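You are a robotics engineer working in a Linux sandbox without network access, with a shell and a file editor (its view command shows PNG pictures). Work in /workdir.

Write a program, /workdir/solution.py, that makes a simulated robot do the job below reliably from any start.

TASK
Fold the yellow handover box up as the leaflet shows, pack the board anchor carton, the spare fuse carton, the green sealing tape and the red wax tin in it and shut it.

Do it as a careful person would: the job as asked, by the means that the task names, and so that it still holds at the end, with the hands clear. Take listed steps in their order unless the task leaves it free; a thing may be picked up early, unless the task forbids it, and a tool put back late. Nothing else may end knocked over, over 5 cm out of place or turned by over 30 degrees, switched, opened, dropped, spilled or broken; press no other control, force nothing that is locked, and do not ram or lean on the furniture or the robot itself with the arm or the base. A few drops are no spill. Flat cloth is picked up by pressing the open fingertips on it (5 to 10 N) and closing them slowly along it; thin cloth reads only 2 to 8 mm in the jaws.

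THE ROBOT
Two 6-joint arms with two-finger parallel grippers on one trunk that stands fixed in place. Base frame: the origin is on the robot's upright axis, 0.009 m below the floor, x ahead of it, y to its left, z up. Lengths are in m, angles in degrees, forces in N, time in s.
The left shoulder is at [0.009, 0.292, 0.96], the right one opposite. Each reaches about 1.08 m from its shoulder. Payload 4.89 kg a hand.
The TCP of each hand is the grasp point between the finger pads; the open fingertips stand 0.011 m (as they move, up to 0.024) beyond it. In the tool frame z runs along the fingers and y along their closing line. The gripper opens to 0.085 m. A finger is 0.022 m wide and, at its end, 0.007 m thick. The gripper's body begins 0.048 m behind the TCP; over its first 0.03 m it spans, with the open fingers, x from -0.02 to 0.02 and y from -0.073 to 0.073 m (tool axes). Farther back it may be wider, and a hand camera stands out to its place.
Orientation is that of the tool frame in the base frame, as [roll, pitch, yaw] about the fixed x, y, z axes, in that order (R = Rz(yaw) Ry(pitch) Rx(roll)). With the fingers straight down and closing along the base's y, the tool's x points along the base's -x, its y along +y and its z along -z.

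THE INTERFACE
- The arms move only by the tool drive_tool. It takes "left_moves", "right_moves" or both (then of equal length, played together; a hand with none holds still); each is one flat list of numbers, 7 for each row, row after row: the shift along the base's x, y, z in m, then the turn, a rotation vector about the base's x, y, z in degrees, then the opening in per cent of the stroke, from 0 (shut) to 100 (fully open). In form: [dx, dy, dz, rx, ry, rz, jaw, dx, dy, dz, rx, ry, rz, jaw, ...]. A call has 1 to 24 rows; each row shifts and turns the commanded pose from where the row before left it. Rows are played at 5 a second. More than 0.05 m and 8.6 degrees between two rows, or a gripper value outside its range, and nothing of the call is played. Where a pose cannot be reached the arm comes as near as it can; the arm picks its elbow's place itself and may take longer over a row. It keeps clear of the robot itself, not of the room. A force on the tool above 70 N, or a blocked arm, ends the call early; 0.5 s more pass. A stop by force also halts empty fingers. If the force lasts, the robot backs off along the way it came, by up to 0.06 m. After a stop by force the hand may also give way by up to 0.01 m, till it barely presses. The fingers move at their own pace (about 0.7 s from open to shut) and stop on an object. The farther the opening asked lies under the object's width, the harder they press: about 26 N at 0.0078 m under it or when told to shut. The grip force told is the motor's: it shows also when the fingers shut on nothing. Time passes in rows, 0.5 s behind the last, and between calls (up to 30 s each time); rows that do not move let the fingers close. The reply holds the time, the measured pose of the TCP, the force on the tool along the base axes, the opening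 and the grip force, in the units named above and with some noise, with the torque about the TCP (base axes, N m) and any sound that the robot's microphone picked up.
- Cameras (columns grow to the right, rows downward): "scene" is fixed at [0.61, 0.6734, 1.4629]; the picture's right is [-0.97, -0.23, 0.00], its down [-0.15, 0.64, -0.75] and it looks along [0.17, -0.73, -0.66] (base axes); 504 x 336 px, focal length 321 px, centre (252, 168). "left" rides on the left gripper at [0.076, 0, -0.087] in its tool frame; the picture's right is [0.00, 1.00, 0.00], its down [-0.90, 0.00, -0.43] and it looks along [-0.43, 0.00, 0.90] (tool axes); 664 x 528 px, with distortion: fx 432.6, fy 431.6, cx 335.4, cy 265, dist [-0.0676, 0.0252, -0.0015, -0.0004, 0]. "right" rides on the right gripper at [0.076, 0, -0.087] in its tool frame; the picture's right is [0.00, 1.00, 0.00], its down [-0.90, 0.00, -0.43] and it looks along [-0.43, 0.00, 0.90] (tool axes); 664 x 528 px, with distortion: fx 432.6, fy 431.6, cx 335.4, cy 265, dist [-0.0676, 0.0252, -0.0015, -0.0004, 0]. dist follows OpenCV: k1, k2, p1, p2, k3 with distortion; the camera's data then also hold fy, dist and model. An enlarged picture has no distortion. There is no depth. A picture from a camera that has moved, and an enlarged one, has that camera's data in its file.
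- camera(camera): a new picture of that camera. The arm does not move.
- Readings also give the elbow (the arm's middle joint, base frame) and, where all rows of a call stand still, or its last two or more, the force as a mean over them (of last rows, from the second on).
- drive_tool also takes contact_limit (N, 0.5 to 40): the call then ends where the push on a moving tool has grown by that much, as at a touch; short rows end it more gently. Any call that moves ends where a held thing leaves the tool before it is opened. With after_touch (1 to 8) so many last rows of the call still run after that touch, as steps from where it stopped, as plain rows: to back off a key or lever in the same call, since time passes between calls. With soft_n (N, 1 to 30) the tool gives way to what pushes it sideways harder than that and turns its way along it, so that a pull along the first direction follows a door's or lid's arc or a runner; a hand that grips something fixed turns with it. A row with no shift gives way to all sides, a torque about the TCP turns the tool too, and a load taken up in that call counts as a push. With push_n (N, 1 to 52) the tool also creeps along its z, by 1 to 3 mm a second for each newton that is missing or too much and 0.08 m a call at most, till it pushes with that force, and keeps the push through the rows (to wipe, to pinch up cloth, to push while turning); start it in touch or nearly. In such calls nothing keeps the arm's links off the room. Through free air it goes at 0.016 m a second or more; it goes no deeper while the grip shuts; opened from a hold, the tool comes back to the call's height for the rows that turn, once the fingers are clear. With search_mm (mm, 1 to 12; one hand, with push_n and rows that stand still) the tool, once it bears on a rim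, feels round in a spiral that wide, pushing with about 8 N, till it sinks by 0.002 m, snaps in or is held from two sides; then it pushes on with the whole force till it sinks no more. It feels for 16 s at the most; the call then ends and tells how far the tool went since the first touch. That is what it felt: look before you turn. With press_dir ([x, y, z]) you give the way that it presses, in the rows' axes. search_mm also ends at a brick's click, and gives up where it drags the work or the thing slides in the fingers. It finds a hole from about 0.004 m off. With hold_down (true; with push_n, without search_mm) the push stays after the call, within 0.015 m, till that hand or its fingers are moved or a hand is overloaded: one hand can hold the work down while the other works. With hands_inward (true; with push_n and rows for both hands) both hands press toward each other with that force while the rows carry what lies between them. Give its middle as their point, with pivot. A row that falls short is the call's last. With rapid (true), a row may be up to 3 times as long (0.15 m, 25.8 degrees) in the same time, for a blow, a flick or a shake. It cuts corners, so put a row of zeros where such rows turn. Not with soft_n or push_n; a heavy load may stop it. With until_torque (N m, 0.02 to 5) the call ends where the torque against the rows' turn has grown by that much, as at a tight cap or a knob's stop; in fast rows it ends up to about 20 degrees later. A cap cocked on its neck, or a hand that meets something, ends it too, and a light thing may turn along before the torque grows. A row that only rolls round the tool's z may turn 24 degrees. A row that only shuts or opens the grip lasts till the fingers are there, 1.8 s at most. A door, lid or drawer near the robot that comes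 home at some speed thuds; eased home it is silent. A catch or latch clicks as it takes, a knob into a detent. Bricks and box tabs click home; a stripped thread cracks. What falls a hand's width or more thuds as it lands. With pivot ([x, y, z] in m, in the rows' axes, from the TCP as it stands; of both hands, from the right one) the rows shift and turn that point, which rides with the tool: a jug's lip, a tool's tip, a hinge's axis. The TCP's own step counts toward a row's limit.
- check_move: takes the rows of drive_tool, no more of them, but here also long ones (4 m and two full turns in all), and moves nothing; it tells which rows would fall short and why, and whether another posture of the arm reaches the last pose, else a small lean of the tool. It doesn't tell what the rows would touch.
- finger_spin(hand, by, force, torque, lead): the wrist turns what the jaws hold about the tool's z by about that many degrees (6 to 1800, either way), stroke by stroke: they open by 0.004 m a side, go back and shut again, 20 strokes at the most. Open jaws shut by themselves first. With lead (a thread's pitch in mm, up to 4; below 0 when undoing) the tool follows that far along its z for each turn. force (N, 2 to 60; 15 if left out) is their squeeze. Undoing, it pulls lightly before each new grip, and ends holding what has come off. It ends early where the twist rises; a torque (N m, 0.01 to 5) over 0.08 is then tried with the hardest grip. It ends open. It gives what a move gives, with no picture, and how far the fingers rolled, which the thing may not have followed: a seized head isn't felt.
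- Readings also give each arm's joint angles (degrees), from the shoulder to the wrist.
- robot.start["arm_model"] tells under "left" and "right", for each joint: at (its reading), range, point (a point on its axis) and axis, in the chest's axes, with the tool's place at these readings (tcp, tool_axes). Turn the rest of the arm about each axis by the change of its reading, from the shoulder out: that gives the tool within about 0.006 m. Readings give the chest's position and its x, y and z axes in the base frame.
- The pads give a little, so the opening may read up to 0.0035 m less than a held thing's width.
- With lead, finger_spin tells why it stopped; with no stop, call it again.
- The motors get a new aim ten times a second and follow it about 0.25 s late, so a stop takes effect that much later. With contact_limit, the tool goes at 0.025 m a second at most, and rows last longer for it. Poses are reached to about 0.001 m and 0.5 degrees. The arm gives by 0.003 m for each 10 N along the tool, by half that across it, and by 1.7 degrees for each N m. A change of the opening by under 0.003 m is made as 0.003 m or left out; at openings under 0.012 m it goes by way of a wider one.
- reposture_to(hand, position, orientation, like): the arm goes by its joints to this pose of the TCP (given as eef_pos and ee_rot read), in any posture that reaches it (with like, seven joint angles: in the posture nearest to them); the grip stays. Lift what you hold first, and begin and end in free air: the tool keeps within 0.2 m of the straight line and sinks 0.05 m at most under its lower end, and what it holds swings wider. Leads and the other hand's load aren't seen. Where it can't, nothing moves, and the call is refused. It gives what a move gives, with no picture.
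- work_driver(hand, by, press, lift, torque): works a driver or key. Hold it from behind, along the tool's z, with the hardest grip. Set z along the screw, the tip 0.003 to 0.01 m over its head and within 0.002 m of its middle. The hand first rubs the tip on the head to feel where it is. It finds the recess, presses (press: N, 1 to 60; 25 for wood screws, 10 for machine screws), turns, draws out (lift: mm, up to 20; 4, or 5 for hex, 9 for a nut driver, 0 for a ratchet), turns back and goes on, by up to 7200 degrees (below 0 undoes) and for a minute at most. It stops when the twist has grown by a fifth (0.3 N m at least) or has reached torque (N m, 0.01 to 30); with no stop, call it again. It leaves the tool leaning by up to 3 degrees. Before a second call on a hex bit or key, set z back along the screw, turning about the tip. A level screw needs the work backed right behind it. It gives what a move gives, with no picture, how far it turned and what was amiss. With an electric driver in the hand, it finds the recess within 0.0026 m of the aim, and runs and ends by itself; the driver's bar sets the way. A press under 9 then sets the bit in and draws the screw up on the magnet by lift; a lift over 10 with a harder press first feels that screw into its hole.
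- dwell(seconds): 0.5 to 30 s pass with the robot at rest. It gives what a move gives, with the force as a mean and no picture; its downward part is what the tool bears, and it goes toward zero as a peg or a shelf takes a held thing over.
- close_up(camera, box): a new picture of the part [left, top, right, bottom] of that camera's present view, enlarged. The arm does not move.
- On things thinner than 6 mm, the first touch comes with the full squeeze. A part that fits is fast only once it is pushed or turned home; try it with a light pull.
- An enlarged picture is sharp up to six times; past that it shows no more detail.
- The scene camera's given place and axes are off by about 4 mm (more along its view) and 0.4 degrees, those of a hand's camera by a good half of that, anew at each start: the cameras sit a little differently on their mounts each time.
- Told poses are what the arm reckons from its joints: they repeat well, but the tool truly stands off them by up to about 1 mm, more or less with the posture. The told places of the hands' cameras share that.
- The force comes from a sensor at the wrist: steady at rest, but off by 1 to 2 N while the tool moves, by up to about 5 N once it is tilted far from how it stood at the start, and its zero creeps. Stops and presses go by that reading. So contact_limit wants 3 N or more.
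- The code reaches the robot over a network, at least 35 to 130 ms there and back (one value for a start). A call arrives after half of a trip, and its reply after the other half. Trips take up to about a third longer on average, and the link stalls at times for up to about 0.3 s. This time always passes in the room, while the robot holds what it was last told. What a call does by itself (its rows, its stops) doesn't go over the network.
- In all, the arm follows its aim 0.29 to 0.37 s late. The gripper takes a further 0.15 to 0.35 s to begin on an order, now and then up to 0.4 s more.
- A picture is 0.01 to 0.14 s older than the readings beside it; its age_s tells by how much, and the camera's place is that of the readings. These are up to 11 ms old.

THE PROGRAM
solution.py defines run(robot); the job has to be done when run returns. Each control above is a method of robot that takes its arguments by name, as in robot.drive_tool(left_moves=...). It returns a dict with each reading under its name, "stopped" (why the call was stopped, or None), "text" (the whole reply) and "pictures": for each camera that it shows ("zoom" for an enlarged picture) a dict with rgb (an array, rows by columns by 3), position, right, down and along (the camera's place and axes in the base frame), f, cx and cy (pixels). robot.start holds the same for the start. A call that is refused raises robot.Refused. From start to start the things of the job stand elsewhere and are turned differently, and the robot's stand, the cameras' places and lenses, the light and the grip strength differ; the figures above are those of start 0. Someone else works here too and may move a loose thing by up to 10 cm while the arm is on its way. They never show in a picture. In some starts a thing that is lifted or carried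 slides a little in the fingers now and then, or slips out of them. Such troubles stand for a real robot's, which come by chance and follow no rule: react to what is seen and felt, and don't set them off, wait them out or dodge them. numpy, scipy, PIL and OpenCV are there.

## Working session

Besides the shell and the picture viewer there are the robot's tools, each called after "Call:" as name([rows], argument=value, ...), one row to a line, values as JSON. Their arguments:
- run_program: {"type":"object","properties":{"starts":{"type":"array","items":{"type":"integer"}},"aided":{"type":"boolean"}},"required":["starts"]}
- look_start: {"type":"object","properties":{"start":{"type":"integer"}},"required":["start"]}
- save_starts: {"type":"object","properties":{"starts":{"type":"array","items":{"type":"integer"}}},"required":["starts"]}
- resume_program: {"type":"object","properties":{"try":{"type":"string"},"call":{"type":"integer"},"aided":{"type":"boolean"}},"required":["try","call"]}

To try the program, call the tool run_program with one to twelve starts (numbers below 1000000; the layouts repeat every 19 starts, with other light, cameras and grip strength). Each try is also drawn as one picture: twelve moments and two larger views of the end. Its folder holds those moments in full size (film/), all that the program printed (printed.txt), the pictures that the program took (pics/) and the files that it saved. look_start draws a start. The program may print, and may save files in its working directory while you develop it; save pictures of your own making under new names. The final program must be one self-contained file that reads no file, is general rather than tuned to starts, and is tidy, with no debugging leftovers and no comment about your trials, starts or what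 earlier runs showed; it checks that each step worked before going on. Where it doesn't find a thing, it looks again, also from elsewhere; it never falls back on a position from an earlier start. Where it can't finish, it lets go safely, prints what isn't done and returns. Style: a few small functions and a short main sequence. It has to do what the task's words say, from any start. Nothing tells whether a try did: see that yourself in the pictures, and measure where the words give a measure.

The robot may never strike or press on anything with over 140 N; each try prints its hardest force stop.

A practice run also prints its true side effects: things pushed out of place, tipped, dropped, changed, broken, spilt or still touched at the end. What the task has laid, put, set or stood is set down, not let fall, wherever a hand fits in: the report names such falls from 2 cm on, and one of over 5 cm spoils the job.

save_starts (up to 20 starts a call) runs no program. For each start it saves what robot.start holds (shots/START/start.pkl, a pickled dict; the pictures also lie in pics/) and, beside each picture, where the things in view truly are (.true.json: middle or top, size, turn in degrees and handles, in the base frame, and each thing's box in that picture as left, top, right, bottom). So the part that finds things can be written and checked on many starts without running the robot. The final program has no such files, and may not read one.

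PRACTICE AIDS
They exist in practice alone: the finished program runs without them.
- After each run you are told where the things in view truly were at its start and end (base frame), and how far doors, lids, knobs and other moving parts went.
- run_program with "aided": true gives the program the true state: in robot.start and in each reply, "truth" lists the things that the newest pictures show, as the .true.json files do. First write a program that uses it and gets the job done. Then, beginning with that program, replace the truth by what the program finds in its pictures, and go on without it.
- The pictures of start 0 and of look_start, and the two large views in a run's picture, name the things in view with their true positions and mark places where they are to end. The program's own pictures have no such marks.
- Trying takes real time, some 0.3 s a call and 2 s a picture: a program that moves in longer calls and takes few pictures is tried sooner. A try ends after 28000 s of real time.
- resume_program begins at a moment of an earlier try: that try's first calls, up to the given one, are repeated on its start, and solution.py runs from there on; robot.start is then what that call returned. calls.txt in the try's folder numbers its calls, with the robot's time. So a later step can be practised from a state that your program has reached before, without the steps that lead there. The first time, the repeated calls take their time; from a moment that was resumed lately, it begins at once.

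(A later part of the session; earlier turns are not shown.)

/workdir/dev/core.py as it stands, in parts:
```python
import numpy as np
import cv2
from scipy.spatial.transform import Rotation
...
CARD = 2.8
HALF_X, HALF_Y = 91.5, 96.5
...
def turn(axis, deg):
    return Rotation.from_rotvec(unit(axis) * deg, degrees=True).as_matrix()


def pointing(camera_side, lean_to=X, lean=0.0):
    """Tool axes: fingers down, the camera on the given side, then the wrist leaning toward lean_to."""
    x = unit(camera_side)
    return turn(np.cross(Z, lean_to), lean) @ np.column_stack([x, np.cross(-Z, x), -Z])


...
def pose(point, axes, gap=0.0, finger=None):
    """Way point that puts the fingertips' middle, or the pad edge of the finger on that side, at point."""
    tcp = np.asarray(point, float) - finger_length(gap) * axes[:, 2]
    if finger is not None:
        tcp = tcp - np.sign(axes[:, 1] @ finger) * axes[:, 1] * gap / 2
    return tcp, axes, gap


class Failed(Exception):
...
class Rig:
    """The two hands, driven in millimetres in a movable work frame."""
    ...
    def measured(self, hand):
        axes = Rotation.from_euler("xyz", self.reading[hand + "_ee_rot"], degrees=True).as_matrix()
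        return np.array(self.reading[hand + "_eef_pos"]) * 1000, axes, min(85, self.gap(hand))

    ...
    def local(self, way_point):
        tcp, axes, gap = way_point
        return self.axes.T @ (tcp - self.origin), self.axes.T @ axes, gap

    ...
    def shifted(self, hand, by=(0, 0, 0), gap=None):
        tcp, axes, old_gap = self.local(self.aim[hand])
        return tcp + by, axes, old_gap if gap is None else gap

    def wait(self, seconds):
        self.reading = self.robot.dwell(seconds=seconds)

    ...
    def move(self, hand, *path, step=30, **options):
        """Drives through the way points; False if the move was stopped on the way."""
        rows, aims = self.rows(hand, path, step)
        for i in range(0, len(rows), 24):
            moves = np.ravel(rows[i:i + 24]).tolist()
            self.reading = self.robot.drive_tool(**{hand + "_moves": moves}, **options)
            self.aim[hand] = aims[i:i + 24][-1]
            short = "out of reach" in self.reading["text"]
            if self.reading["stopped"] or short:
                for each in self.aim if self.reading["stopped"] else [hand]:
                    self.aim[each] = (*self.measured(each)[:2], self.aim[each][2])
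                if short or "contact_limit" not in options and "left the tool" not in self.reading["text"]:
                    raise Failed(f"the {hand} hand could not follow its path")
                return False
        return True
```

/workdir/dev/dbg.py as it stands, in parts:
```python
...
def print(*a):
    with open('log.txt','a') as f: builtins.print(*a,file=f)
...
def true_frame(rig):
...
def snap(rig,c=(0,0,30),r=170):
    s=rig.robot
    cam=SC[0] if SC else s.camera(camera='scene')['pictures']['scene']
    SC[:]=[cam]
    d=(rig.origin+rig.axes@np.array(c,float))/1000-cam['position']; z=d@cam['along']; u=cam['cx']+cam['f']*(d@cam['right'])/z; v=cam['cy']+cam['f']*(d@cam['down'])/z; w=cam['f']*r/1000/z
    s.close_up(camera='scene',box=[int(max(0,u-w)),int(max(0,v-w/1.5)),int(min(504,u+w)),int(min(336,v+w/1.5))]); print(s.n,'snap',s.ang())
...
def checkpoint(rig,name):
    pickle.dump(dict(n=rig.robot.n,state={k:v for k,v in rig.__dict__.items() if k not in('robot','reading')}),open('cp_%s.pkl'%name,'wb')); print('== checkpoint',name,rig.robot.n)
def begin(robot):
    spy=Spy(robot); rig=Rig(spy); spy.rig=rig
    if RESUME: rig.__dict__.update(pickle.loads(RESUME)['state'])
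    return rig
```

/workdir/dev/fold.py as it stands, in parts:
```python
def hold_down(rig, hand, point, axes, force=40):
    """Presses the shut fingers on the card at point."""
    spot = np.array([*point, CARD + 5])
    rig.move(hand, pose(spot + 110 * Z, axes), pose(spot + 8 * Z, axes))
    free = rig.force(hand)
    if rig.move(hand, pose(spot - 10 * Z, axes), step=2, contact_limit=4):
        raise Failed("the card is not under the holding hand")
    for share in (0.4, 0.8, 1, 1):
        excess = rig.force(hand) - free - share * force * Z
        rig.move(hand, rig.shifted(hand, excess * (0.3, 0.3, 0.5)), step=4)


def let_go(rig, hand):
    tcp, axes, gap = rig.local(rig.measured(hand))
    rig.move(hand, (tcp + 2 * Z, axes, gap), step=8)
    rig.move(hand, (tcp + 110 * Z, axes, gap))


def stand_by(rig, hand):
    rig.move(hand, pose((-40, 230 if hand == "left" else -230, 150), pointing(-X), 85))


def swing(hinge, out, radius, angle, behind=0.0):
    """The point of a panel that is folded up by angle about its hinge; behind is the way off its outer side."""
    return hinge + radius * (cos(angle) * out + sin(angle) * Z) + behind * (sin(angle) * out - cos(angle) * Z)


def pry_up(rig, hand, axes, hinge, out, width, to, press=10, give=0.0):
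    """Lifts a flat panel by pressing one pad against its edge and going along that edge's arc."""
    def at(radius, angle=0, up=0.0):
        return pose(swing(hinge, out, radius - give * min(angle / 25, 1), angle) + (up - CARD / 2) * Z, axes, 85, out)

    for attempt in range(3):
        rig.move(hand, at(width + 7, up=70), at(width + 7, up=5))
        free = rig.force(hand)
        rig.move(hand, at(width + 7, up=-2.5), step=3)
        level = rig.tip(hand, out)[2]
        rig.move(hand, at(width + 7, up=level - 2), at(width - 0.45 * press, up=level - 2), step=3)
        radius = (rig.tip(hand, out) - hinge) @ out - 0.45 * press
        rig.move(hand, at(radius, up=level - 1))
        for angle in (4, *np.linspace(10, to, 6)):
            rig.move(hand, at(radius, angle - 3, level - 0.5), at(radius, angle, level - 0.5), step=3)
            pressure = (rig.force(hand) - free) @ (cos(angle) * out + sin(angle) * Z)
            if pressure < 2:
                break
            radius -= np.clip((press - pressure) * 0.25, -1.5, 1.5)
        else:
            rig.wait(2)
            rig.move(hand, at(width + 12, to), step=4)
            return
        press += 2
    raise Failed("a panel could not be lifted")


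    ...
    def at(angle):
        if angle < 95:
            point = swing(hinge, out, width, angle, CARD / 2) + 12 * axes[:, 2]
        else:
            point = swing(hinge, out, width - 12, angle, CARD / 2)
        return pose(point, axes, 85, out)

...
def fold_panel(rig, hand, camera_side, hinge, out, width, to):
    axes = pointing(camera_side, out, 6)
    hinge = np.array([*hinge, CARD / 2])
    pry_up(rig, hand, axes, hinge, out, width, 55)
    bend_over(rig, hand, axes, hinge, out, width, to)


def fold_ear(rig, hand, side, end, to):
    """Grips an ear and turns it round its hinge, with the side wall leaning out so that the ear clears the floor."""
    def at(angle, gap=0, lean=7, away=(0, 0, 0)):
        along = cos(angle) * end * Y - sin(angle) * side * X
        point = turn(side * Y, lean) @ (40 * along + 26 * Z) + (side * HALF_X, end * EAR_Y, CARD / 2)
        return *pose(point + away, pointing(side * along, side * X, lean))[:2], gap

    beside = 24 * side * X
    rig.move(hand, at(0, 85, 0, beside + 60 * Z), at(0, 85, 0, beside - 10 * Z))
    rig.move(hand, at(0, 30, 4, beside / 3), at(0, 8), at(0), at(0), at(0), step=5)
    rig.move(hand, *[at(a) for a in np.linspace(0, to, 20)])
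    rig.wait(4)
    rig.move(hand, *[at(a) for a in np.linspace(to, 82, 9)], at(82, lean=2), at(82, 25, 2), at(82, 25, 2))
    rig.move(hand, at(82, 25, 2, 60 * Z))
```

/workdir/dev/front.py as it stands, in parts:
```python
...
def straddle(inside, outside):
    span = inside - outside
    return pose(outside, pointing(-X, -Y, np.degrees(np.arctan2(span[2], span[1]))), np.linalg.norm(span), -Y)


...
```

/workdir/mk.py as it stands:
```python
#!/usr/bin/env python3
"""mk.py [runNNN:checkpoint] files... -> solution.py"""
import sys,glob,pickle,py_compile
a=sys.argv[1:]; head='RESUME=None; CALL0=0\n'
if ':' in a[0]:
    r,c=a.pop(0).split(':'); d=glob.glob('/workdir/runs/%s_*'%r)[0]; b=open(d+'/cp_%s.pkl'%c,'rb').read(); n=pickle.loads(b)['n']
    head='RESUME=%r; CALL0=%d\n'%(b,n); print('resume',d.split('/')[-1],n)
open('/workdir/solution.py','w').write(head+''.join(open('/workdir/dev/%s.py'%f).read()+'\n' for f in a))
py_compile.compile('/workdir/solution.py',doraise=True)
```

```bash
cd /workdir && cat > dev/x8.py <<'E'
def run(robot):
    rig=begin(robot); h='right'
    def gap(g):
        try: p=rig.shifted(h,gap=g); rig.move(h,p,p,p)
        except Failed as e: print(e)
    gap(14)
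    rig.move('left',rig.local(rig.measured('left'))); rig.move('left',rig.shifted('left',70*Z))
    A=pointing(-X,Y,60)
    rig.move('left',pose((55,0,90),A),pose((55,-101,75),A)); snap(rig,(0,-90,30),110)
    rig.move('left',pose((55,-101,42),A),step=4); rig.wait(2)
    checkpoint(rig,'pressed')
    for g in (10.5,9.5,8.5,0):
        rig.move('left',pose((55,-101,66),A),step=4); gap(14); gap(g)
        for z in (58,53,48,43,38,33):
            rig.move('left',pose((55,-101,z),A),step=2)
        if rig.robot.truth['wall top']['now']>84: break
    rig.move('left',pose((55,-101,75),A),pose((55,0,90),A)); stand_by(rig,'left')
    gap(40)
    rig.move(h,rig.shifted(h,100*Z)); stand_by(rig,h); snap(rig,(0,-90,30),110)
    checkpoint(rig,'front')
E
./mk.py 027:pinched core fold front dbg x8
```

```text
resume 027_start7 172
```

Call:
resume_program(try="027_start7", call=172, aided=true)

```text
start 7: the program ran to its end; ended at 376 s after 33 calls; force stops 0; side effects: none; picture: runs/031_start7/film.png
truly, at the start (base frame, m): yellow handover box middle [0.736, 0.188, 0.739], turned 10.0 degrees; board anchor carton middle [0.86, -0.182, 0.76], turned -172.0 degrees; yellow handover box inside top [0.735, 0.189, 0.741], turned 10.0 degrees; spare fuse carton middle [0.942, -0.078, 0.76], turned -166.0 degrees; green sealing tape middle [0.844, -0.097, 0.759], turned -169.0 degrees; red wax tin middle [0.958, -0.163, 0.76], turned -169.0 degrees; yellow handover box lid middle [0.695, 0.426, 0.739], turned to 0.0 degrees (shut 90.0, open 0.0); yellow handover box back wall middle [0.715, 0.309, 0.739], turned to -0.0 degrees (shut 90.0, open 0.0); yellow handover box left lid wing middle [0.588, 0.411, 0.739], turned to 0.0 degrees (shut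 90.0, open 0.0); yellow handover box left back ear middle [0.599, 0.289, 0.739], turned to 0.0 degrees (shut 90.0, open 0.0); yellow handover box right lid wing middle [0.801, 0.447, 0.739], turned to 0.0 degrees (shut 90.0, open 0.0); yellow handover box lid flap middle [0.676, 0.537, 0.739], turned to 0.0 degrees (shut 90.0, open 0.0); yellow handover box right back ear middle [0.831, 0.328, 0.739], turned to 0.0 degrees (shut 90.0, open 0.0); yellow handover box left front ear middle [0.64, 0.047, 0.739], turned to -0.0 degrees (shut 90.0, open 0.0); yellow handover box left side middle [0.619, 0.168, 0.739], turned to 0.0 degrees (shut 90.0, open 0.0); yellow handover box inner wall middle [0.766, 0.008, 0.739], turned to -0.0 degrees (shut 90.0, open 0.0)
truly, at the end (base frame, m): yellow handover box middle [0.737, 0.189, 0.739], turned 10.0 degrees; board anchor carton middle [0.86, -0.182, 0.76], turned -172.0 degrees; yellow handover box inside top [0.737, 0.19, 0.741], turned 10.0 degrees; spare fuse carton middle [0.942, -0.078, 0.76], turned -166.0 degrees; green sealing tape middle [0.844, -0.097, 0.759], turned -169.0 degrees; red wax tin middle [0.958, -0.163, 0.76], turned -169.0 degrees; yellow handover box wall top middle [0.753, 0.097, 0.792], turned to 90.6 degrees (shut 90.0, open 0.0); yellow handover box left front ear middle [0.692, 0.086, 0.766], turned to 89.6 degrees (shut 90.0, open 0.0); yellow handover box front wall middle [0.754, 0.093, 0.766], turned to 89.5 degrees (shut 90.0, open 0.0); yellow handover box inner wall middle [0.753, 0.1, 0.766], turned to 88.6 degrees (shut 90.0, open 0.0); spares board middle [0.901, -0.13, 0.744], turned -169.0 degrees; yellow handover box left side middle [0.646, 0.173, 0.766], turned to 89.4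 degrees (shut 90.0, open 0.0); yellow handover box right side middle [0.827, 0.205, 0.766], turned to 89.4 degrees (shut 90.0, open 0.0); box leaflet middle [1.059, 0.247, 0.871], turned -68.0 degrees
truly, parts that move: yellow handover box lid turns from 90 (shut) to 0 (open) degrees: 0 at the start, -1 to 0.2 on the way, -0.1 at the end; yellow handover box back wall turns from 90 (shut) to 0 (open) degrees: -0 at the start, -0 to -0 on the way, -0 at the end; yellow handover box left lid wing turns from 90 (shut) to 0 (open) degrees: 0 at the start, 0 to 0 on the way, 0 at the end; yellow handover box left back ear turns from 90 (shut) to 0 (open) degrees: 0 at the start, 0 to 0 on the way, 0 at the end; yellow handover box right lid wing turns from 90 (shut) to 0 (open) degrees: 0 at the start, 0 to 0 on the way, 0 at the end; yellow handover box lid flap turns from 90 (shut) to 0 (open) degrees: 0 at the start, 0 to 0 on the way, 0 at the end; yellow handover box right back ear turns from 90 (shut) to 0 (open) degrees: 0 at the start, 0 to 0 on the way, 0 at the end; yellow handover box left front ear turns from 90 (shut) to 0 (open) degrees: -0 at the start, -0 to 89.9 on the way, 89.6 at the end
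```

```bash
cd /workdir && ./lg
```

```text
174 R 0.0,-92.2,25.6 g14.4 F 1.4,3.1,0.9 | 0,-0,1 y0.0 t0 fw=90 iw=119 lfe=90 ls=88 rs=88 wt=51 
175 L 0.2,0.6,5.3 g0.0 F 0.8,-0.3,3.0 | 0,-1,1 y0.0 t0 wt=50 
176 L -0.5,0.9,73.5 g0.0 F 1.2,0.7,-0.9 | 1,-2,1 y0.0 t0  
177 L 54.5,-101.6,73.8 g0.0 F 1.3,1.1,-0.3 | 1,-2,1 y0.0 t0  
179 snap | 1,-2,1 y0.0 t0 
180 L 55.0,-100.1,58.3 g0.0 F -7.4,5.1,36.9 | 1,-2,2 y0.0 t0 fw=89 iw=94 wt=76 
181 wait | 1,-2,2 y0.0 t0 
== checkpoint pressed 181
182 L 55.1,-100.9,63.7 g0.0 F 1.9,1.1,-0.6 | 1,-1,1 y0.0 t0 iw=100 wt=70 
183 R 0.8,-93.4,25.2 g14.4 F -1.3,0.9,1.3 | 1,-1,1 y0.0 t0  
184 R 0.6,-93.4,24.7 g11.2 F -0.0,-0.1,0.6 | 0,-0,2 y0.0 t0 fw=90 iw=116 wt=60 
185 L 55.2,-100.9,62.4 g0.0 F -0.8,1.4,12.6 | 0,-0,1 y0.0 t0 iw=108 wt=70 
186 L 55.1,-100.9,62.3 g0.0 F -3.0,0.8,23.8 | 0,-0,1 y0.0 t0  
187 L 55.2,-100.8,62.4 g0.0 F -5.1,1.1,34.3 | 0,-0,1 y0.0 t0  
188 L 55.2,-100.7,62.4 g0.0 F -5.4,2.7,44.2 | 0,-0,1 y0.0 t0  
189 L 55.1,-100.7,62.5 g0.0 F -7.7,2.7,55.1 | 0,-0,1 y0.0 t0  
190 L 54.9,-100.7,62.5 g0.0 F -9.6,2.7,65.5 | 1,-0,1 y0.0 t0 iw=107 wt=70 
191 L 54.8,-101.6,63.2 g0.0 F 2.0,1.4,-0.2 | 1,-0,1 y0.0 t0 iw=108 wt=69 
192 R 0.0,-93.5,25.7 g14.4 F -0.6,0.9,2.7 | 1,-1,1 y0.0 t0 fw=89 iw=105 wt=65 
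193 R -0.1,-93.5,25.4 g9.2 F -0.1,0.3,0.0 | 2,1,3 y0.0 t1 fw=90 iw=114 wt=66 
194 L 54.6,-100.7,63.0 g0.0 F -1.0,0.7,14.3 | 2,1,3 y0.0 t1  
195 L 54.9,-100.3,61.9 g0.0 F -2.7,1.3,23.9 | 2,1,3 y0.0 t1 iw=104 ls=89 rs=89 wt=76 
196 L 55.1,-100.5,61.4 g0.0 F -2.6,2.3,31.4 | 2,1,4 y0.0 t1 iw=100 wt=80 heard: click, click
197 L 55.0,-100.3,60.7 g0.0 F -4.4,3.1,41.3 | 2,1,4 y0.0 t1 iw=95 wt=86 
198 L 55.3,-99.4,58.3 g0.0 F -4.5,4.8,47.2 | 2,1,4 y0.0 t2 fw=90 iw=91 l=-1 wt=90 
199 L 55.4,-99.4,58.2 g0.0 F -9.6,5.9,57.3 | 2,1,4 y0.0 t2 iw=89 ls=89 rs=89 wt=92 
200 L 55.1,0.2,87.6 g0.0 F 1.9,0.5,-0.7 | 2,2,4 y0.0 t1  
201 L -39.9,230.8,147.7 g85.2 F 0.1,-0.4,0.3 | 2,1,4 y0.0 t1  
202 R 0.1,-93.7,27.3 g40.0 F -0.3,0.1,-0.1 | 2,1,1 y0.0 t0 l=-0 wt=91 
203 R -0.1,-93.6,126.8 g40.0 F -0.2,0.3,-0.6 | 2,1,1 y0.0 t0  
204 R -40.3,-229.8,157.3 g85.2 F 0.9,0.7,-1.8 | 2,1,1 y0.0 t0  
205 snap | 2,1,1 y0.0 t0 
== checkpoint front 205
```

```bash
cd /workdir
python3 - <<'E'
s=open('/workdir/dev/core.py').read()
a=s.index('            short = "out of reach"'); b=s.index("        return True")
s=s[:a]+'''            short = re.findall(r"short by ([\\d.]+) m and ([\\d.]+) deg", self.reading["text"])
            for each in self.aim if self.reading["stopped"] else [hand] if short else []:
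                self.aim[each] = (*self.measured(each)[:2], self.aim[each][2])
            self.heard += " ".join(re.findall(r"heard: (.*)", self.reading["text"]))
            if any(float(way) > 0.004 or float(angle) > 6 for way, angle in short):
                raise Failed(f"the {hand} hand does not reach")
            if self.reading["stopped"]:
                if "contact_limit" not in options and "left the tool" not in self.reading["text"]:
                    raise Failed(f"the {hand} hand was stopped")
                return False
'''+s[b:]
s=s.replace("import numpy as np\n","import re\n\nimport numpy as np\n")
open('/workdir/dev/core.py','w').write(s)
E
cat > dev/lid.py <<'E'
BACK_HINGE = np.array([0, HALF_Y, CARD / 2])
LID_START, LID_LENGTH, WING_X = 149.7, 183.0, 87.0


def on_lid(wall, lid, reach, behind=0.0):
    return swing(swing(BACK_HINGE, Y, 53.2, wall), Y, reach, wall + lid, behind)


def on_flap(wall, lid, flap, reach, behind=0.0):
    return swing(on_lid(wall, lid, LID_LENGTH), Y, reach, wall + lid + flap, behind)


def crease_back(rig):
    def grip(wall, lid, flap, gap=0, reach=20):
        return pose(on_flap(wall, lid, flap, reach), pointing(-X, Y, 90 - wall - lid - flap), gap)

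    def through(start, end):
        rig.move("left", *[grip(*angles) for angles in np.linspace(start, end, 16)], step=20)
        rig.wait(3)

    rig.move("left", grip(0, 0, 62, 36, 110), grip(0, 0, 62, 36, 60))
    rig.move("left", grip(0, 0, 62, 36, 22), *[grip(0, 0, 62)] * 5, step=10)
    through((0, 0, 62), (3, 80, 45))
    through((3, 80, 45), (80, 15, 35))
    rig.move("left", *[grip(*angles) for angles in np.linspace((80, 15, 35), (42, 42, 46), 6)], *[grip(42, 42, 46, 30)] * 3)
    rig.move("left", grip(42, 42, 46, 30, 80))
E
cat > dev/x9.py <<'E'
def keep(rig,hand,f=42): rig.move(hand,*[rig.shifted(hand)]*3,push_n=f,press_dir=[0,0,-1],hold_down=True)
def run(robot):
    rig=begin(robot); h='right'; snap(rig); true_frame(rig)
    A=pointing(-X); p=np.array([0,-93.2,32])
    rig.move(h,pose(p+60*Z,A,35),pose(p,A,35)); rig.move(h,*[pose(p,A,0)]*4)
    rig.move(h,rig.shifted(h,(-40,-110,0)),step=12); rig.move(h,*[rig.shifted(h,gap=35)]*3); rig.move(h,rig.shifted(h,100*Z))
    rig.origin=rig.origin+rig.axes@(-40,-110,0)
    stand_by(rig,h); rig.move('left',pose((-150,330,150),pointing(-X),85)); snap(rig,(0,100,0),300); true_frame(rig)
    checkpoint(rig,'pulled')
    d=turn(Z,30)@-X
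    hold_down(rig,h,(-15,200),pointing(-Y,d,35)); keep(rig,h); snap(rig,(0,150,30),200)
    for s in (1,-1):
        fold_panel(rig,'left',Y,(s*WING_X,290),s*X,42,172)
    fold_panel(rig,'left',-X,(0,LID_START+LID_LENGTH),Y,43.3,100)
    rig.move('left',pose((-50,430,150),pointing(-X),85))
    let_go(rig,h); hold_down(rig,h,(0,-10),pointing(-Y,d,25)); keep(rig,h);  snap(rig,(0,100,0),300); true_frame(rig)
    checkpoint(rig,'wings')
    crease_back(rig); rig.move('left',pose((0,300,330),pointing(-X),85)); let_go(rig,h); stand_by(rig,h); snap(rig,(0,100,0),300)
    checkpoint(rig,'back')
E
./mk.py 031:front core fold front lid dbg x9
```

```text
resume 031_start7 205
```

Call:
resume_program(try="031_start7", call=205, aided=true)

```text
start 7: the program ran to its end; ended at 557 s after 94 calls; force stops 0; side effects: none; picture: runs/032_start7/film.png
truly, at the start (base frame, m): yellow handover box middle [0.736, 0.188, 0.739], turned 10.0 degrees; board anchor carton middle [0.86, -0.182, 0.76], turned -172.0 degrees; yellow handover box inside top [0.735, 0.189, 0.741], turned 10.0 degrees; spare fuse carton middle [0.942, -0.078, 0.76], turned -166.0 degrees; green sealing tape middle [0.844, -0.097, 0.759], turned -169.0 degrees; red wax tin middle [0.958, -0.163, 0.76], turned -169.0 degrees; yellow handover box lid middle [0.695, 0.426, 0.739], turned to 0.0 degrees (shut 90.0, open 0.0); yellow handover box back wall middle [0.715, 0.309, 0.739], turned to -0.0 degrees (shut 90.0, open 0.0); yellow handover box left lid wing middle [0.588, 0.411, 0.739], turned to 0.0 degrees (shut 90.0, open 0.0); yellow handover box left back ear middle [0.599, 0.289, 0.739], turned to 0.0 degrees (shut 90.0, open 0.0); yellow handover box right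 lid wing middle [0.801, 0.447, 0.739], turned to 0.0 degrees (shut 90.0, open 0.0); yellow handover box lid flap middle [0.676, 0.537, 0.739], turned to 0.0 degrees (shut 90.0, open 0.0); yellow handover box right back ear middle [0.831, 0.328, 0.739], turned to 0.0 degrees (shut 90.0, open 0.0); yellow handover box left front ear middle [0.64, 0.047, 0.739], turned to -0.0 degrees (shut 90.0, open 0.0); yellow handover box left side middle [0.619, 0.168, 0.739], turned to 0.0 degrees (shut 90.0, open 0.0); yellow handover box inner wall middle [0.766, 0.008, 0.739], turned to -0.0 degrees (shut 90.0, open 0.0)
truly, at the end (base frame, m): yellow handover box middle [0.691, 0.062, 0.739], turned -1.0 degrees; board anchor carton middle [0.86, -0.182, 0.76], turned -172.0 degrees; yellow handover box inside top [0.691, 0.063, 0.741], turned -1.0 degrees; spare fuse carton middle [0.942, -0.078, 0.76], turned -166.0 degrees; green sealing tape middle [0.844, -0.097, 0.759], turned -169.0 degrees; red wax tin middle [0.958, -0.163, 0.76], turned -169.0 degrees; yellow handover box lid flap middle [0.694, 0.244, 0.963], turned to 45.9 degrees (shut 90.0, open 0.0); yellow handover box wall top middle [0.69, -0.032, 0.793], turned to 83.3 degrees (shut 90.0, open 0.0); yellow handover box left front ear middle [0.627, -0.031, 0.767], turned to 89.6 degrees (shut 90.0, open 0.0); yellow handover box front wall middle [0.69, -0.035, 0.766], turned to 89.5 degrees (shut 90.0, open 0.0); yellow handover box inner wall middle [0.69, -0.028, 0.767], turned to 95.9 degrees (shut 90.0, open 0.0); yellow handover box lid middle [0.693, 0.229, 0.856], turned to 41.1 degrees (shut 90.0, open 0.0); yellow handover box left side middle [0.599, 0.063, 0.766], turned to 88.8 degrees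 (shut 90.0, open 0.0); yellow handover box right lid wing middle [0.778, 0.209, 0.865], turned to 95.3 degrees (shut 90.0, open 0.0); yellow handover box left lid wing middle [0.592, 0.217, 0.863], turned to 46.8 degrees (shut 90.0, open 0.0); yellow handover box right side middle [0.783, 0.06, 0.766], turned to 88.8 degrees (shut 90.0, open 0.0)
truly, parts that move: yellow handover box lid turns from 90 (shut) to 0 (open) degrees: 0 at the start, -1 to 79.8 on the way, 41.1 at the end; yellow handover box back wall turns from 90 (shut) to 0 (open) degrees: -0 at the start, -0.1 to 71.7 on the way, 32.4 at the end; yellow handover box left lid wing turns from 90 (shut) to 0 (open) degrees: 0 at the start, 0 to 86.8 on the way, 46.8 at the end; yellow handover box left back ear turns from 90 (shut) to 0 (open) degrees: 0 at the start, 0 to 82.1 on the way, 82.1 at the end; yellow handover box right lid wing turns from 90 (shut) to 0 (open) degrees: 0 at the start, 0 to 164.2 on the way, 95.3 at the end; yellow handover box lid flap turns from 90 (shut) to 0 (open) degrees: 0 at the start, 0 to 85.8 on the way, 45.9 at the end; yellow handover box right back ear turns from 90 (shut) to 0 (open) degrees: 0 at the start, 0 to 88.2 on the way, 83.6 at the end; yellow handover box left front ear turns from 90 (shut) to 0 (open) degrees: -0 at the start, -0 to 90 on the way, 89.6 at the end
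```

```bash
cd /workdir && ./lg
```

```text
208 snap | 2,1,1 y0.0 t0 fw=90 iw=89 lfe=90 ls=89 rs=89 wt=91
209 R -0.1,-93.2,38.3 g35.2 F 0.0,0.6,-0.9 | -0,0,1 y0.0 t0  
210 R 0.2,-93.0,38.8 g10.0 F -0.2,0.0,0.8 | 0,1,2 y0.0 t0 fw=90 iw=92 wt=88 
211 R -39.8,-202.7,39.2 g10.0 F -0.3,0.9,1.7 | -40,-109,2 y0.0 t0  
212 R -39.9,-202.8,39.4 g35.6 F -0.0,0.3,0.1 | -39,-108,1 y0.0 t0 fw=90 iw=93 wt=86 
213 R -39.7,-203.1,140.1 g35.6 F -0.2,-0.1,-0.3 | -39,-108,1 y0.0 t0  
214 R -40.0,-229.8,156.4 g85.2 F 0.4,1.0,-0.1 | 1,2,1 y0.0 t0  
215 L -149.7,330.0,148.2 g85.2 F 0.2,0.2,0.6 | 1,2,1 y0.0 t0  
216 snap | 1,2,1 y0.0 t0 
== checkpoint pulled 216
217 R -13.1,200.8,22.6 g0.0 F 1.1,-1.2,0.6 | 0,0,1 y0.0 t0  
218 R -13.4,200.6,7.9 g0.0 F 1.2,-0.4,2.0 | 0,0,1 y0.0 t0  stopped in row 10 (right hand): touch
219 R -13.3,200.5,6.8 g0.0 F -1.4,-2.5,10.8 | 0,0,1 y0.0 t0  
220 R -13.2,200.5,6.4 g0.0 F -4.5,-4.5,28.3 | 0,0,1 y0.0 t0  
221 R -13.3,200.5,6.3 g0.0 F -0.5,-1.9,37.0 | 0,0,1 y0.0 t0  
222 R -13.4,200.5,6.3 g0.0 F -0.8,-2.0,38.7 | 0,0,1 y0.0 t0  
223 R -13.3,200.5,6.3 g0.0 F -1.1,-2.6,42.1 | 0,0,1 y0.0 t0  
224 snap | 0,0,1 y0.0 t0 lbe=82 rbe=80
225 L 94.4,290.5,8.9 g85.2 F 0.2,-0.4,0.8 | 0,0,1 y0.0 t0  
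226 L 95.4,290.0,3.5 g85.6 F 0.3,-1.8,5.1 | 0,0,1 y0.0 t0  
227 L 88.1,290.3,3.7 g85.6 F 14.0,-1.4,1.4 | 0,0,1 y0.0 t0  
228 L 88.2,290.3,3.9 g85.6 F 10.9,0.6,0.7 | 0,0,1 y0.0 t0  
229 L 87.8,290.5,6.1 g85.6 F 12.5,-0.3,0.1 | 0,0,1 y0.0 t0 rlw=3 
230 L 87.6,290.1,9.6 g85.6 F 9.6,0.8,-2.0 | 0,0,1 y0.0 t0 rlw=7 
231 L 86.1,290.4,15.5 g85.6 F 12.0,0.0,-2.0 | 0,0,1 y0.0 t0 rlw=15 
232 L 83.9,290.3,21.8 g85.6 F 10.1,-0.7,-1.6 | 0,0,1 y0.0 t0 rlw=23 
233 L 80.9,290.6,27.0 g85.6 F 11.3,-0.4,1.3 | 0,0,1 y0.0 t0 rlw=32 
234 L 76.5,290.4,32.8 g85.6 F 11.3,-0.9,2.9 | 0,0,1 y0.0 t0 rlw=41 
235 L 72.1,290.5,37.0 g85.6 F 10.2,0.6,4.2 | 0,0,1 y0.0 t0 rlw=49 
236 wait | 0,0,1 y0.0 t0 
237 L 76.1,290.4,48.2 g85.2 F -0.8,-0.3,0.0 | 0,0,1 y0.0 t0 rlw=24 
238 L 95.0,289.9,8.9 g85.2 F 0.5,-0.4,0.4 | 0,0,1 y0.0 t0  
239 L 16.6,290.0,13.6 g86.0 F 2.0,0.5,5.4 | 0,0,1 y0.0 t0 rlw=162 
240 wait | 0,0,1 y0.0 t0 rlw=164
241 L 95.5,290.2,79.7 g85.2 F -0.4,0.2,0.2 | 0,0,1 y0.0 t0 rlw=95 
242 L -93.0,290.1,7.9 g85.2 F -0.5,0.2,0.9 | 0,0,1 y0.0 t0  
243 L -92.9,290.5,1.0 g85.2 F 0.2,0.3,1.4 | 0,0,1 y0.0 t0  
244 L -88.4,290.1,-2.2 g85.6 F -21.5,2.6,3.7 | 0,0,1 y0.0 t0  
245 L -88.5,290.1,-2.1 g85.6 F -16.1,-1.5,3.0 | 0,0,1 y0.0 t0  
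246 L -88.5,290.1,-1.8 g85.6 F -15.0,-1.7,-4.2 | 0,0,1 y0.0 t0  
247 L -88.5,290.1,1.9 g85.6 F -13.1,1.1,-6.3 | 0,0,1 y0.0 t0 llw=5 
248 L -86.5,290.7,10.1 g85.6 F -11.9,0.7,-1.7 | 0,0,1 y0.0 t0 llw=16 
249 L -84.2,290.8,16.9 g85.6 F -11.8,1.3,-0.8 | 0,0,1 y0.0 t0 llw=25 
250 L -80.4,290.9,23.0 g85.6 F -11.7,0.3,1.6 | 0,0,1 y0.0 t0 llw=34 
251 L -76.1,290.8,28.8 g85.6 F -12.5,0.8,4.6 | 0,0,1 y0.0 t0 llw=44 
252 L -69.8,290.6,34.1 g85.6 F -10.2,1.3,6.6 | 0,0,1 y0.0 t0 llw=55 
253 wait | 0,0,1 y0.0 t0 
254 L -74.6,290.5,47.7 g85.2 F 0.0,0.6,0.3 | 0,0,1 y0.0 t0 llw=28 
255 L -93.8,289.9,8.8 g85.2 F -0.2,-0.3,0.9 | 0,0,1 y0.0 t0  
256 L -22.7,291.2,16.7 g85.6 F -29.9,4.8,20.6 | -26,-9,1 y-10.0 t0 llw=87 
257 wait | -28,-10,1 y-10.0 t0 llw=85
258 L -93.8,290.2,79.4 g85.2 F 0.3,-0.2,0.7 | -28,-9,1 y-10.0 t0 llw=47 
259 L 0.7,340.2,8.1 g85.2 F 0.7,-0.2,0.9 | -28,-9,1 y-10.0 t0  
260 L 1.0,340.6,3.8 g85.2 F -1.5,0.8,5.6 | -28,-9,1 y-10.0 t0  
261 L 1.5,330.0,3.9 g85.6 F 0.5,3.2,5.5 | -28,-9,1 y-10.0 t0  
262 L 1.3,328.1,3.7 g85.6 F -1.0,6.8,4.1 | -28,-9,1 y-10.0 t0  
263 L 1.3,327.9,5.3 g85.6 F -0.5,9.2,0.2 | -28,-9,1 y-10.0 t0 lf=2 
264 L 1.3,327.7,8.1 g85.6 F -0.0,9.1,-0.3 | -28,-9,1 y-10.0 t0 lf=5 
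265 L 0.9,326.7,13.5 g85.6 F 0.4,10.0,-0.6 | -28,-9,1 y-10.0 t0 lf=13 
266 L 0.7,325.1,18.5 g85.6 F -1.7,11.9,0.6 | -28,-9,1 y-10.0 t0 lf=20 
267 L 0.5,322.5,24.4 g85.6 F -4.2,13.4,2.3 | -28,-9,1 y-10.0 t0 lf=28 
268 L -0.2,319.4,28.8 g85.6 F -4.5,14.1,4.7 | -28,-9,1 y-10.0 t0 lf=35 
269 L -0.2,315.3,33.9 g85.6 F -5.8,13.1,6.4 | -28,-9,1 y-10.0 t0 lf=43 
270 wait | -28,-9,1 y-10.0 t0 
271 L 1.4,321.5,48.8 g85.2 F 0.2,-0.1,0.3 | -28,-9,1 y-10.0 t0 lf=20 
272 L 0.7,340.9,9.2 g85.2 F 0.4,-0.2,0.5 | -28,-9,1 y-10.0 t0  
273 L 1.0,287.2,36.3 g85.2 F -1.2,4.4,1.1 | -28,-9,1 y-10.0 t0 lf=86 
274 wait | -28,-9,1 y-10.0 t0 
275 L 0.9,341.4,80.1 g85.2 F 0.3,-0.6,0.0 | -28,-9,1 y-10.0 t0 lf=48 
276 L -49.7,428.9,148.6 g85.2 F 0.3,-0.5,0.7 | -28,-9,1 y-10.0 t0  
277 R -10.1,196.0,7.8 g0.0 F 1.5,-1.7,4.1 | -28,-9,1 y-10.0 t0  
278 R -10.4,195.6,115.3 g0.0 F 1.0,-1.7,0.0 | -28,-9,1 y-10.0 t0  
279 R 0.4,-9.5,14.1 g0.0 F 1.1,-0.8,0.5 | -28,-9,1 y-10.0 t0  
280 R 0.3,-9.6,6.2 g0.0 F 1.3,-1.1,1.7 | -28,-9,1 y-10.0 t0  stopped in row 8 (right hand): touch
281 R 0.3,-9.8,5.1 g0.0 F -2.0,-2.0,12.6 | -28,-9,1 y-10.0 t0  
282 R 0.2,-9.8,4.9 g0.0 F -4.1,-1.0,29.3 | -28,-9,1 y-10.0 t0  
283 R 0.2,-9.7,4.7 g0.0 F -0.8,-2.0,38.9 | -28,-9,1 y-10.0 t0  
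284 R 0.2,-9.7,4.6 g0.0 F -0.7,-2.2,40.8 | -28,-9,1 y-10.0 t0  
285 R 0.1,-9.7,4.6 g0.0 F -1.2,-2.2,42.9 | -28,-9,1 y-10.0 t0  
286 snap | -28,-9,1 y-10.0 t0 
== checkpoint wings 286
287 L -0.5,360.4,55.3 g36.4 F 0.6,0.4,0.2 | 0,0,1 y0.0 t0  
288 L -0.1,342.2,19.3 g3.2 F 1.6,0.7,0.7 | 0,0,1 y0.0 t0 lf=62 
289 L -1.9,159.5,202.4 g2.8 F -1.8,0.2,2.7 | 0,0,1 y0.0 t0 bw=3 l=80 lf=46 
290 wait | 0,0,1 y-1.0 t0 
291 L -2.0,77.3,249.1 g3.2 F -3.3,0.2,-5.8 | 0,0,1 y-1.0 t0 bw=71 iw=96 l=26 lf=32 rbe=88 wt=83 
292 wait | 1,0,1 y-1.0 t0 l=25
293 L -0.8,142.3,234.8 g30.0 F 0.1,-0.9,2.1 | 1,0,1 y-1.0 t0 bw=36 l=43 lf=46 rbe=84 
294 L -1.1,104.1,280.5 g30.0 F 0.8,-0.6,0.9 | 1,0,1 y-1.0 t0 bw=33 rbe=84 
295 L -1.2,299.3,331.4 g85.2 F 0.3,-0.5,0.0 | 1,0,1 y-1.0 t0  
296 R 28.1,4.3,6.1 g0.0 F 1.1,0.2,3.0 | 0,0,1 y-1.0 t0  
297 R 27.9,3.9,113.1 g0.0 F 1.6,-0.9,0.2 | 0,0,1 y-1.0 t0  
298 R -40.0,-229.8,148.8 g84.8 F 0.2,1.0,0.5 | 0,0,1 y-1.0 t0 l=41 
299 snap | 0,0,1 y-1.0 t0 
== checkpoint back 299
```

```bash
cd /workdir && python3 - <<'E'
s=open('/workdir/dev/front.py').read()
s=s.replace('''    span = inside - outside
    return pose(outside, pointing(-X, -Y, np.degrees(np.arctan2(span[2], span[1]))), np.linalg.norm(span), -Y)''','''    """Way point with one fingertip on each of two points, astride a corner of the box."""
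    span = inside - outside
    out = -np.sign(span[1]) * Y
    return pose(outside, pointing(-X, out, np.degrees(np.arctan2(span[2], abs(span[1])))), np.linalg.norm(span), out)''')
open('/workdir/dev/front.py','w').write(s)
s=open('/workdir/dev/lid.py').read()
s=s.replace("(80, 15, 35)","(84, 22, 32)").replace("42, 42, 46","42, 42, 50")
s+='''

def shut_lid(rig):
    def behind_lid(lid):
        return straddle(on_lid(90, lid, 45, CARD / 2), outside)

    def before_flap(lid, flap, off=4):
        return pose(on_flap(90, lid, flap, 21, off), pointing(-X, -Y, 55))

    outside = np.array([0, HALF_Y + CARD / 2, 46])
    span = on_lid(90, 50, 45, 3) - outside
    tips = [on_lid(wall, lid, 45, 3) for wall, lid in ((42, 42), (58, 46), (74, 48), (90, 50))]
    tips = [tips[0] + (0, 50, 90), tips[0] + (0, 30, 0), *tips]
    rig.move("left", *[straddle(tip, tip - span) for tip in tips[:2]])
    snap(rig,(0,0,80),200)
    for tip in tips[2:]: rig.move("left", straddle(tip, tip - span), step=6)
    checkpoint(rig,'upright')
    rig.move("right", rig.local(rig.measured("right")))
    rig.move("right", rig.shifted("right", (0, -10, 10)), rig.shifted("right", (0, -60, 20)), before_flap(66, 50, 50))
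    rig.move("left", behind_lid(58), behind_lid(66), step=3)
    rig.move("right", before_flap(66, 50, 10), step=8)
    for flap in (62, 75, 88, 101): rig.move("right", before_flap(66, flap), step=3)
    snap(rig,(0,0,80),200)
    for lid in (71, 75, 79.5): rig.move("right", before_flap(lid, 101), step=4)
    rig.move("left", behind_lid(73), behind_lid(81), step=3)
    rig.move("right", rig.shifted("right", (0, -50, 35)), step=8)
    for lid in (86, 91, 96): rig.move("left", behind_lid(lid), step=3)
    rig.wait(4)
    rig.move("left", rig.shifted("left", (0, 6, 20)), rig.shifted("left", (0, 30, 100)), step=8)
'''
open('/workdir/dev/lid.py','w').write(s)
E
cat > dev/x9.py <<'E'
def keep(rig,hand,f=42): rig.move(hand,*[rig.shifted(hand)]*3,push_n=f,press_dir=[0,0,-1],hold_down=True)
def stage1(rig):
    h='right'; d=turn(Z,35)@-X; side=turn(Z,90)@d
    hold_down(rig,h,(20,190),pointing(side,d,28)); keep(rig,h); snap(rig,(0,150,30),200)
    rig.robot.quiet=True
    for s in (1,-1):
        fold_panel(rig,'left',Y,(s*WING_X,290),s*X,42,175); snap(rig,(0,150,30),200)
    fold_panel(rig,'left',-X,(0,LID_START+LID_LENGTH),Y,43.3,98)
    rig.move('left',pose((-50,430,150),pointing(-X),85))
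    let_go(rig,h); hold_down(rig,h,(0,-10),pointing(side,d,20)); keep(rig,h);  snap(rig,(0,100,0),300); true_frame(rig)
    checkpoint(rig,'wings'); rig.robot.quiet=False
    crease_back(rig); rig.move('left',pose((0,300,330),pointing(-X),85)); let_go(rig,h); stand_by(rig,h); snap(rig,(0,100,0),300)
    checkpoint(rig,'back')
def stage2(rig):
    h='right'; rig.robot.camera(camera='scene'); rig.robot.camera(camera='right'); snap(rig); true_frame(rig)
    for name,to in (('red wax tin',(-44,38)),('spare fuse carton',(34,38)),('board anchor carton',(-33,-31)),('green sealing tape',(45,-31))):
        t=rig.robot.truth[name]; c=rig.axes.T@(np.array(t['centre'])*1000-rig.origin); w=t['size'][1]*1000
        a=rig.axes.T@turn(Z,t['yaw'])@X if 'carton' in name else -X
        A=pointing(a*np.sign(-a[0]),-X,10 if 'tin' in name or 'fuse' in name else 0); B=A if a[1]==0 else turn(Z,-np.degrees(np.arctan(a[1]/a[0])))@A
        p=np.array([c[0],c[1],18]); q=np.array([*to,18-12+2.8])
        g=lambda p,A,gap: (*pose(p,A,w)[:2],gap)
        rig.move(h,g(p+100*Z,A,w+16),g(p+30*Z,A,w+16),g(p,A,w+16)); rig.move(h,*[g(p,A,w-4)]*3); print(rig.reading['right_grip_force'])
        rig.move(h,g(p+65*Z,A,w-4),g(q+74*Z,B,w-4),g(q+10*Z,B,w-4),step=20)
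        rig.move(h,g(q-4*Z,B,w-4),step=2,contact_limit=4)
        rig.move(h,*[rig.shifted(h,gap=w+8)]*3); rig.move(h,rig.shifted(h,100*Z))
    stand_by(rig,h); snap(rig); true_frame(rig)
    checkpoint(rig,'packed')
def stage3(rig):
    h='right'; A=pointing(-X,-Y,35)
    rig.move(h,pose((0,-93,100),A),pose((0,-91,62),A)); rig.move(h,pose((0,-91,50),A),step=2); keep(rig,h,25)
    rig.move('left',pose((0,300,330),pointing(-X),85))
    shut_lid(rig); stand_by(rig,'left'); stand_by(rig,'right'); snap(rig); rig.wait(20); snap(rig)
    checkpoint(rig,'shut')
def run(robot):
    rig=begin(robot); stage1(rig); stage2(rig); stage3(rig)
E
./mk.py 032:pulled core fold front lid dbg x9
```

```text
resume 032_start7 216
```

Call:
resume_program(try="032_start7", call=216, aided=true)

```text
start 7: the program crashed; ended at 399 s after 3 calls; force stops 0; side effects: spares lid is still touched; picture: runs/033_start7/film.png
truly, at the start (base frame, m): yellow handover box middle [0.736, 0.188, 0.739], turned 10.0 degrees; board anchor carton middle [0.86, -0.182, 0.76], turned -172.0 degrees; yellow handover box inside top [0.735, 0.189, 0.741], turned 10.0 degrees; spare fuse carton middle [0.942, -0.078, 0.76], turned -166.0 degrees; green sealing tape middle [0.844, -0.097, 0.759], turned -169.0 degrees; red wax tin middle [0.958, -0.163, 0.76], turned -169.0 degrees; yellow handover box lid middle [0.695, 0.426, 0.739], turned to 0.0 degrees (shut 90.0, open 0.0); yellow handover box back wall middle [0.715, 0.309, 0.739], turned to -0.0 degrees (shut 90.0, open 0.0); yellow handover box left lid wing middle [0.588, 0.411, 0.739], turned to 0.0 degrees (shut 90.0, open 0.0); yellow handover box left back ear middle [0.599, 0.289, 0.739], turned to 0.0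 degrees (shut 90.0, open 0.0); yellow handover box right lid wing middle [0.801, 0.447, 0.739], turned to 0.0 degrees (shut 90.0, open 0.0); yellow handover box lid flap middle [0.676, 0.537, 0.739], turned to 0.0 degrees (shut 90.0, open 0.0); yellow handover box right back ear middle [0.831, 0.328, 0.739], turned to 0.0 degrees (shut 90.0, open 0.0); yellow handover box left front ear middle [0.64, 0.047, 0.739], turned to -0.0 degrees (shut 90.0, open 0.0); yellow handover box left side middle [0.619, 0.168, 0.739], turned to 0.0 degrees (shut 90.0, open 0.0); yellow handover box inner wall middle [0.766, 0.008, 0.739], turned to -0.0 degrees (shut 90.0, open 0.0)
truly, at the end (base frame, m): yellow handover box middle [0.717, 0.076, 0.739], turned 10.0 degrees; board anchor carton middle [0.86, -0.182, 0.76], turned -172.0 degrees; yellow handover box inside top [0.716, 0.077, 0.741], turned 10.0 degrees; spare fuse carton middle [0.942, -0.078, 0.76], turned -166.0 degrees; green sealing tape middle [0.844, -0.097, 0.759], turned -169.0 degrees; red wax tin middle [0.958, -0.163, 0.76], turned -169.0 degrees; yellow handover box lid middle [0.674, 0.313, 0.739], turned to 0.0 degrees (shut 90.0, open 0.0); yellow handover box back wall middle [0.695, 0.197, 0.739], turned to -0.0 degrees (shut 90.0, open 0.0); yellow handover box right back ear middle [0.761, 0.183, 0.766], turned to 80.5 degrees (shut 90.0, open 0.0); yellow handover box left back ear middle [0.638, 0.16, 0.766], turned to 82.1 degrees (shut 90.0, open 0.0); yellow handover box right lid wing middle [0.78, 0.335, 0.739], turned to 0.0 degrees (shut 90.0, open 0.0); yellow handover box left lid wing middle [0.568, 0.298, 0.739], turned to 0.0 degrees (shut 90.0, open 0.0); yellow handover box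 lid flap middle [0.654, 0.425, 0.739], turned to 0.0 degrees (shut 90.0, open 0.0); yellow handover box right side middle [0.807, 0.092, 0.766], turned to 89.4 degrees (shut 90.0, open 0.0); yellow handover box left side middle [0.626, 0.059, 0.766], turned to 89.4 degrees (shut 90.0, open 0.0); yellow handover box wall top middle [0.733, -0.017, 0.793], turned to 86.2 degrees (shut 90.0, open 0.0)
truly, parts that move: yellow handover box lid turns from 90 (shut) to 0 (open) degrees: 0 at the start, -0.1 to 0 on the way, 0 at the end; yellow handover box back wall turns from 90 (shut) to 0 (open) degrees: -0 at the start, -0 to 0.1 on the way, -0 at the end; yellow handover box left lid wing turns from 90 (shut) to 0 (open) degrees: 0 at the start, 0 to 0 on the way, 0 at the end; yellow handover box left back ear turns from 90 (shut) to 0 (open) degrees: 0 at the start, 0 to 82.1 on the way, 82.1 at the end; yellow handover box right lid wing turns from 90 (shut) to 0 (open) degrees: 0 at the start, 0 to 0 on the way, 0 at the end; yellow handover box lid flap turns from 90 (shut) to 0 (open) degrees: 0 at the start, 0 to 0 on the way, 0 at the end; yellow handover box right back ear turns from 90 (shut) to 0 (open) degrees: 0 at the start, 0 to 80.6 on the way, 80.5 at the end; yellow handover box left front ear turns from 90 (shut) to 0 (open) degrees: -0 at the start, -0 to 90 on the way, 89.6 at the end
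Traceback (most recent call last):
  File "solution.py", line 420, in run
    rig=begin(robot); stage1(rig); stage2(rig); stage3(rig)
                      ~~~~~~^^^^^
  File "solution.py", line 389, in stage1
    hold_down(rig,h,(20,190),pointing(side,d,28)); keep(rig,h); snap(rig,(0,150,30),200)
    ~~~~~~~~~^^^^^^^^^^^^^^^^^^^^^^^^^^^^^^^^^^^^
  File "solution.py", line 127, in hold_down
    raise Failed("the card is not under the holding hand")
<run_path>.Failed: the card is not under the holding hand
```

```bash
cd /workdir && ./lg
```

```text
218 R 20.8,192.5,22.7 g0.0 F 0.7,-0.7,0.1 | 0,0,1 y0.0 t0 lbe=82 ls=89 rbe=80 rs=89 wt=86 
219 R 20.5,191.6,5.0 g0.0 F -0.0,-1.3,1.0 | 0,0,1 y0.0 t0  
```

```bash
cd /workdir
python3 - <<'E'
s=open('/workdir/dev/core.py').read()
s+='''
    def travel(self, hand, goal):
        """From free air to the goal, over the higher of the two, the camera passing on the robot's side."""
        self.wait(0.5)
        self.aim[hand] = (*self.measured(hand)[:2], self.aim[hand][2])
        start = self.shifted(hand)
        height = max(start[0][2], goal[0][2])
        path = [(np.append(tcp[:2], height), axes, gap) for tcp, axes, gap in (start, goal)]
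        headings = [np.degrees(np.arctan2(-axes[1, 0], -axes[0, 0])) for _, axes, _ in path]
        if abs(headings[1] - headings[0]) > 120:
            path.insert(1, ((path[0][0] + path[1][0]) / 2, pointing(turn(Z, np.mean(headings)) @ -X), goal[2]))
        self.move(hand, *path, goal)
'''
open('/workdir/dev/core.py','w').write(s)
s=open('/workdir/dev/fold.py').read()
s=s.replace("    rig.move(hand, pose(spot + 110 * Z, axes), pose(spot + 8 * Z, axes))","    rig.travel(hand, pose(spot + 8 * Z, axes))")
s=s.replace("        rig.move(hand, at(width + 7, up=70), at(width + 7, up=5))","        rig.travel(hand, at(width + 7, up=70))\n        rig.move(hand, at(width + 7, up=5))")
s=s.replace("    rig.move(hand, at(0, 85, 0, beside + 60 * Z), at(0, 85, 0, beside - 10 * Z))","    rig.travel(hand, at(0, 85, 0, beside - 10 * Z))")
s=s.replace("    rig.move(hand, pose((-40, 230","    rig.travel(hand, pose((-40, 230")
open('/workdir/dev/fold.py','w').write(s)
s=open('/workdir/dev/lid.py').read()
s=s.replace('''    rig.move("left", grip(0, 0, 62, 36, 110), grip(0, 0, 62, 36, 60))''','''    rig.travel("left", grip(0, 0, 62, 36, 80))''')
s=s.replace('''    rig.move("left", *[straddle(tip, tip - span) for tip in tips[:2]])''','''    rig.travel("left", straddle(tips[0], tips[0] - span))\n    rig.move("left", straddle(tips[1], tips[1] - span))''')
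open('/workdir/dev/lid.py','w').write(s)
s=open('/workdir/dev/x9.py').read()
s=s.replace("rig.move(h,g(p+100*Z,A,w+16),g(p+30*Z,A,w+16),g(p,A,w+16))","rig.travel(h,g(p+30*Z,A,w+16)); rig.move(h,g(p,A,w+16))")
s=s.replace("rig.move(h,pose((0,-93,100),A),pose((0,-91,62),A))","rig.travel(h,pose((0,-91,64),A))")
open('/workdir/dev/x9.py','w').write(s)
E
./mk.py 032:pulled core fold front lid dbg x9
```

```text
resume 032_start7 216
```

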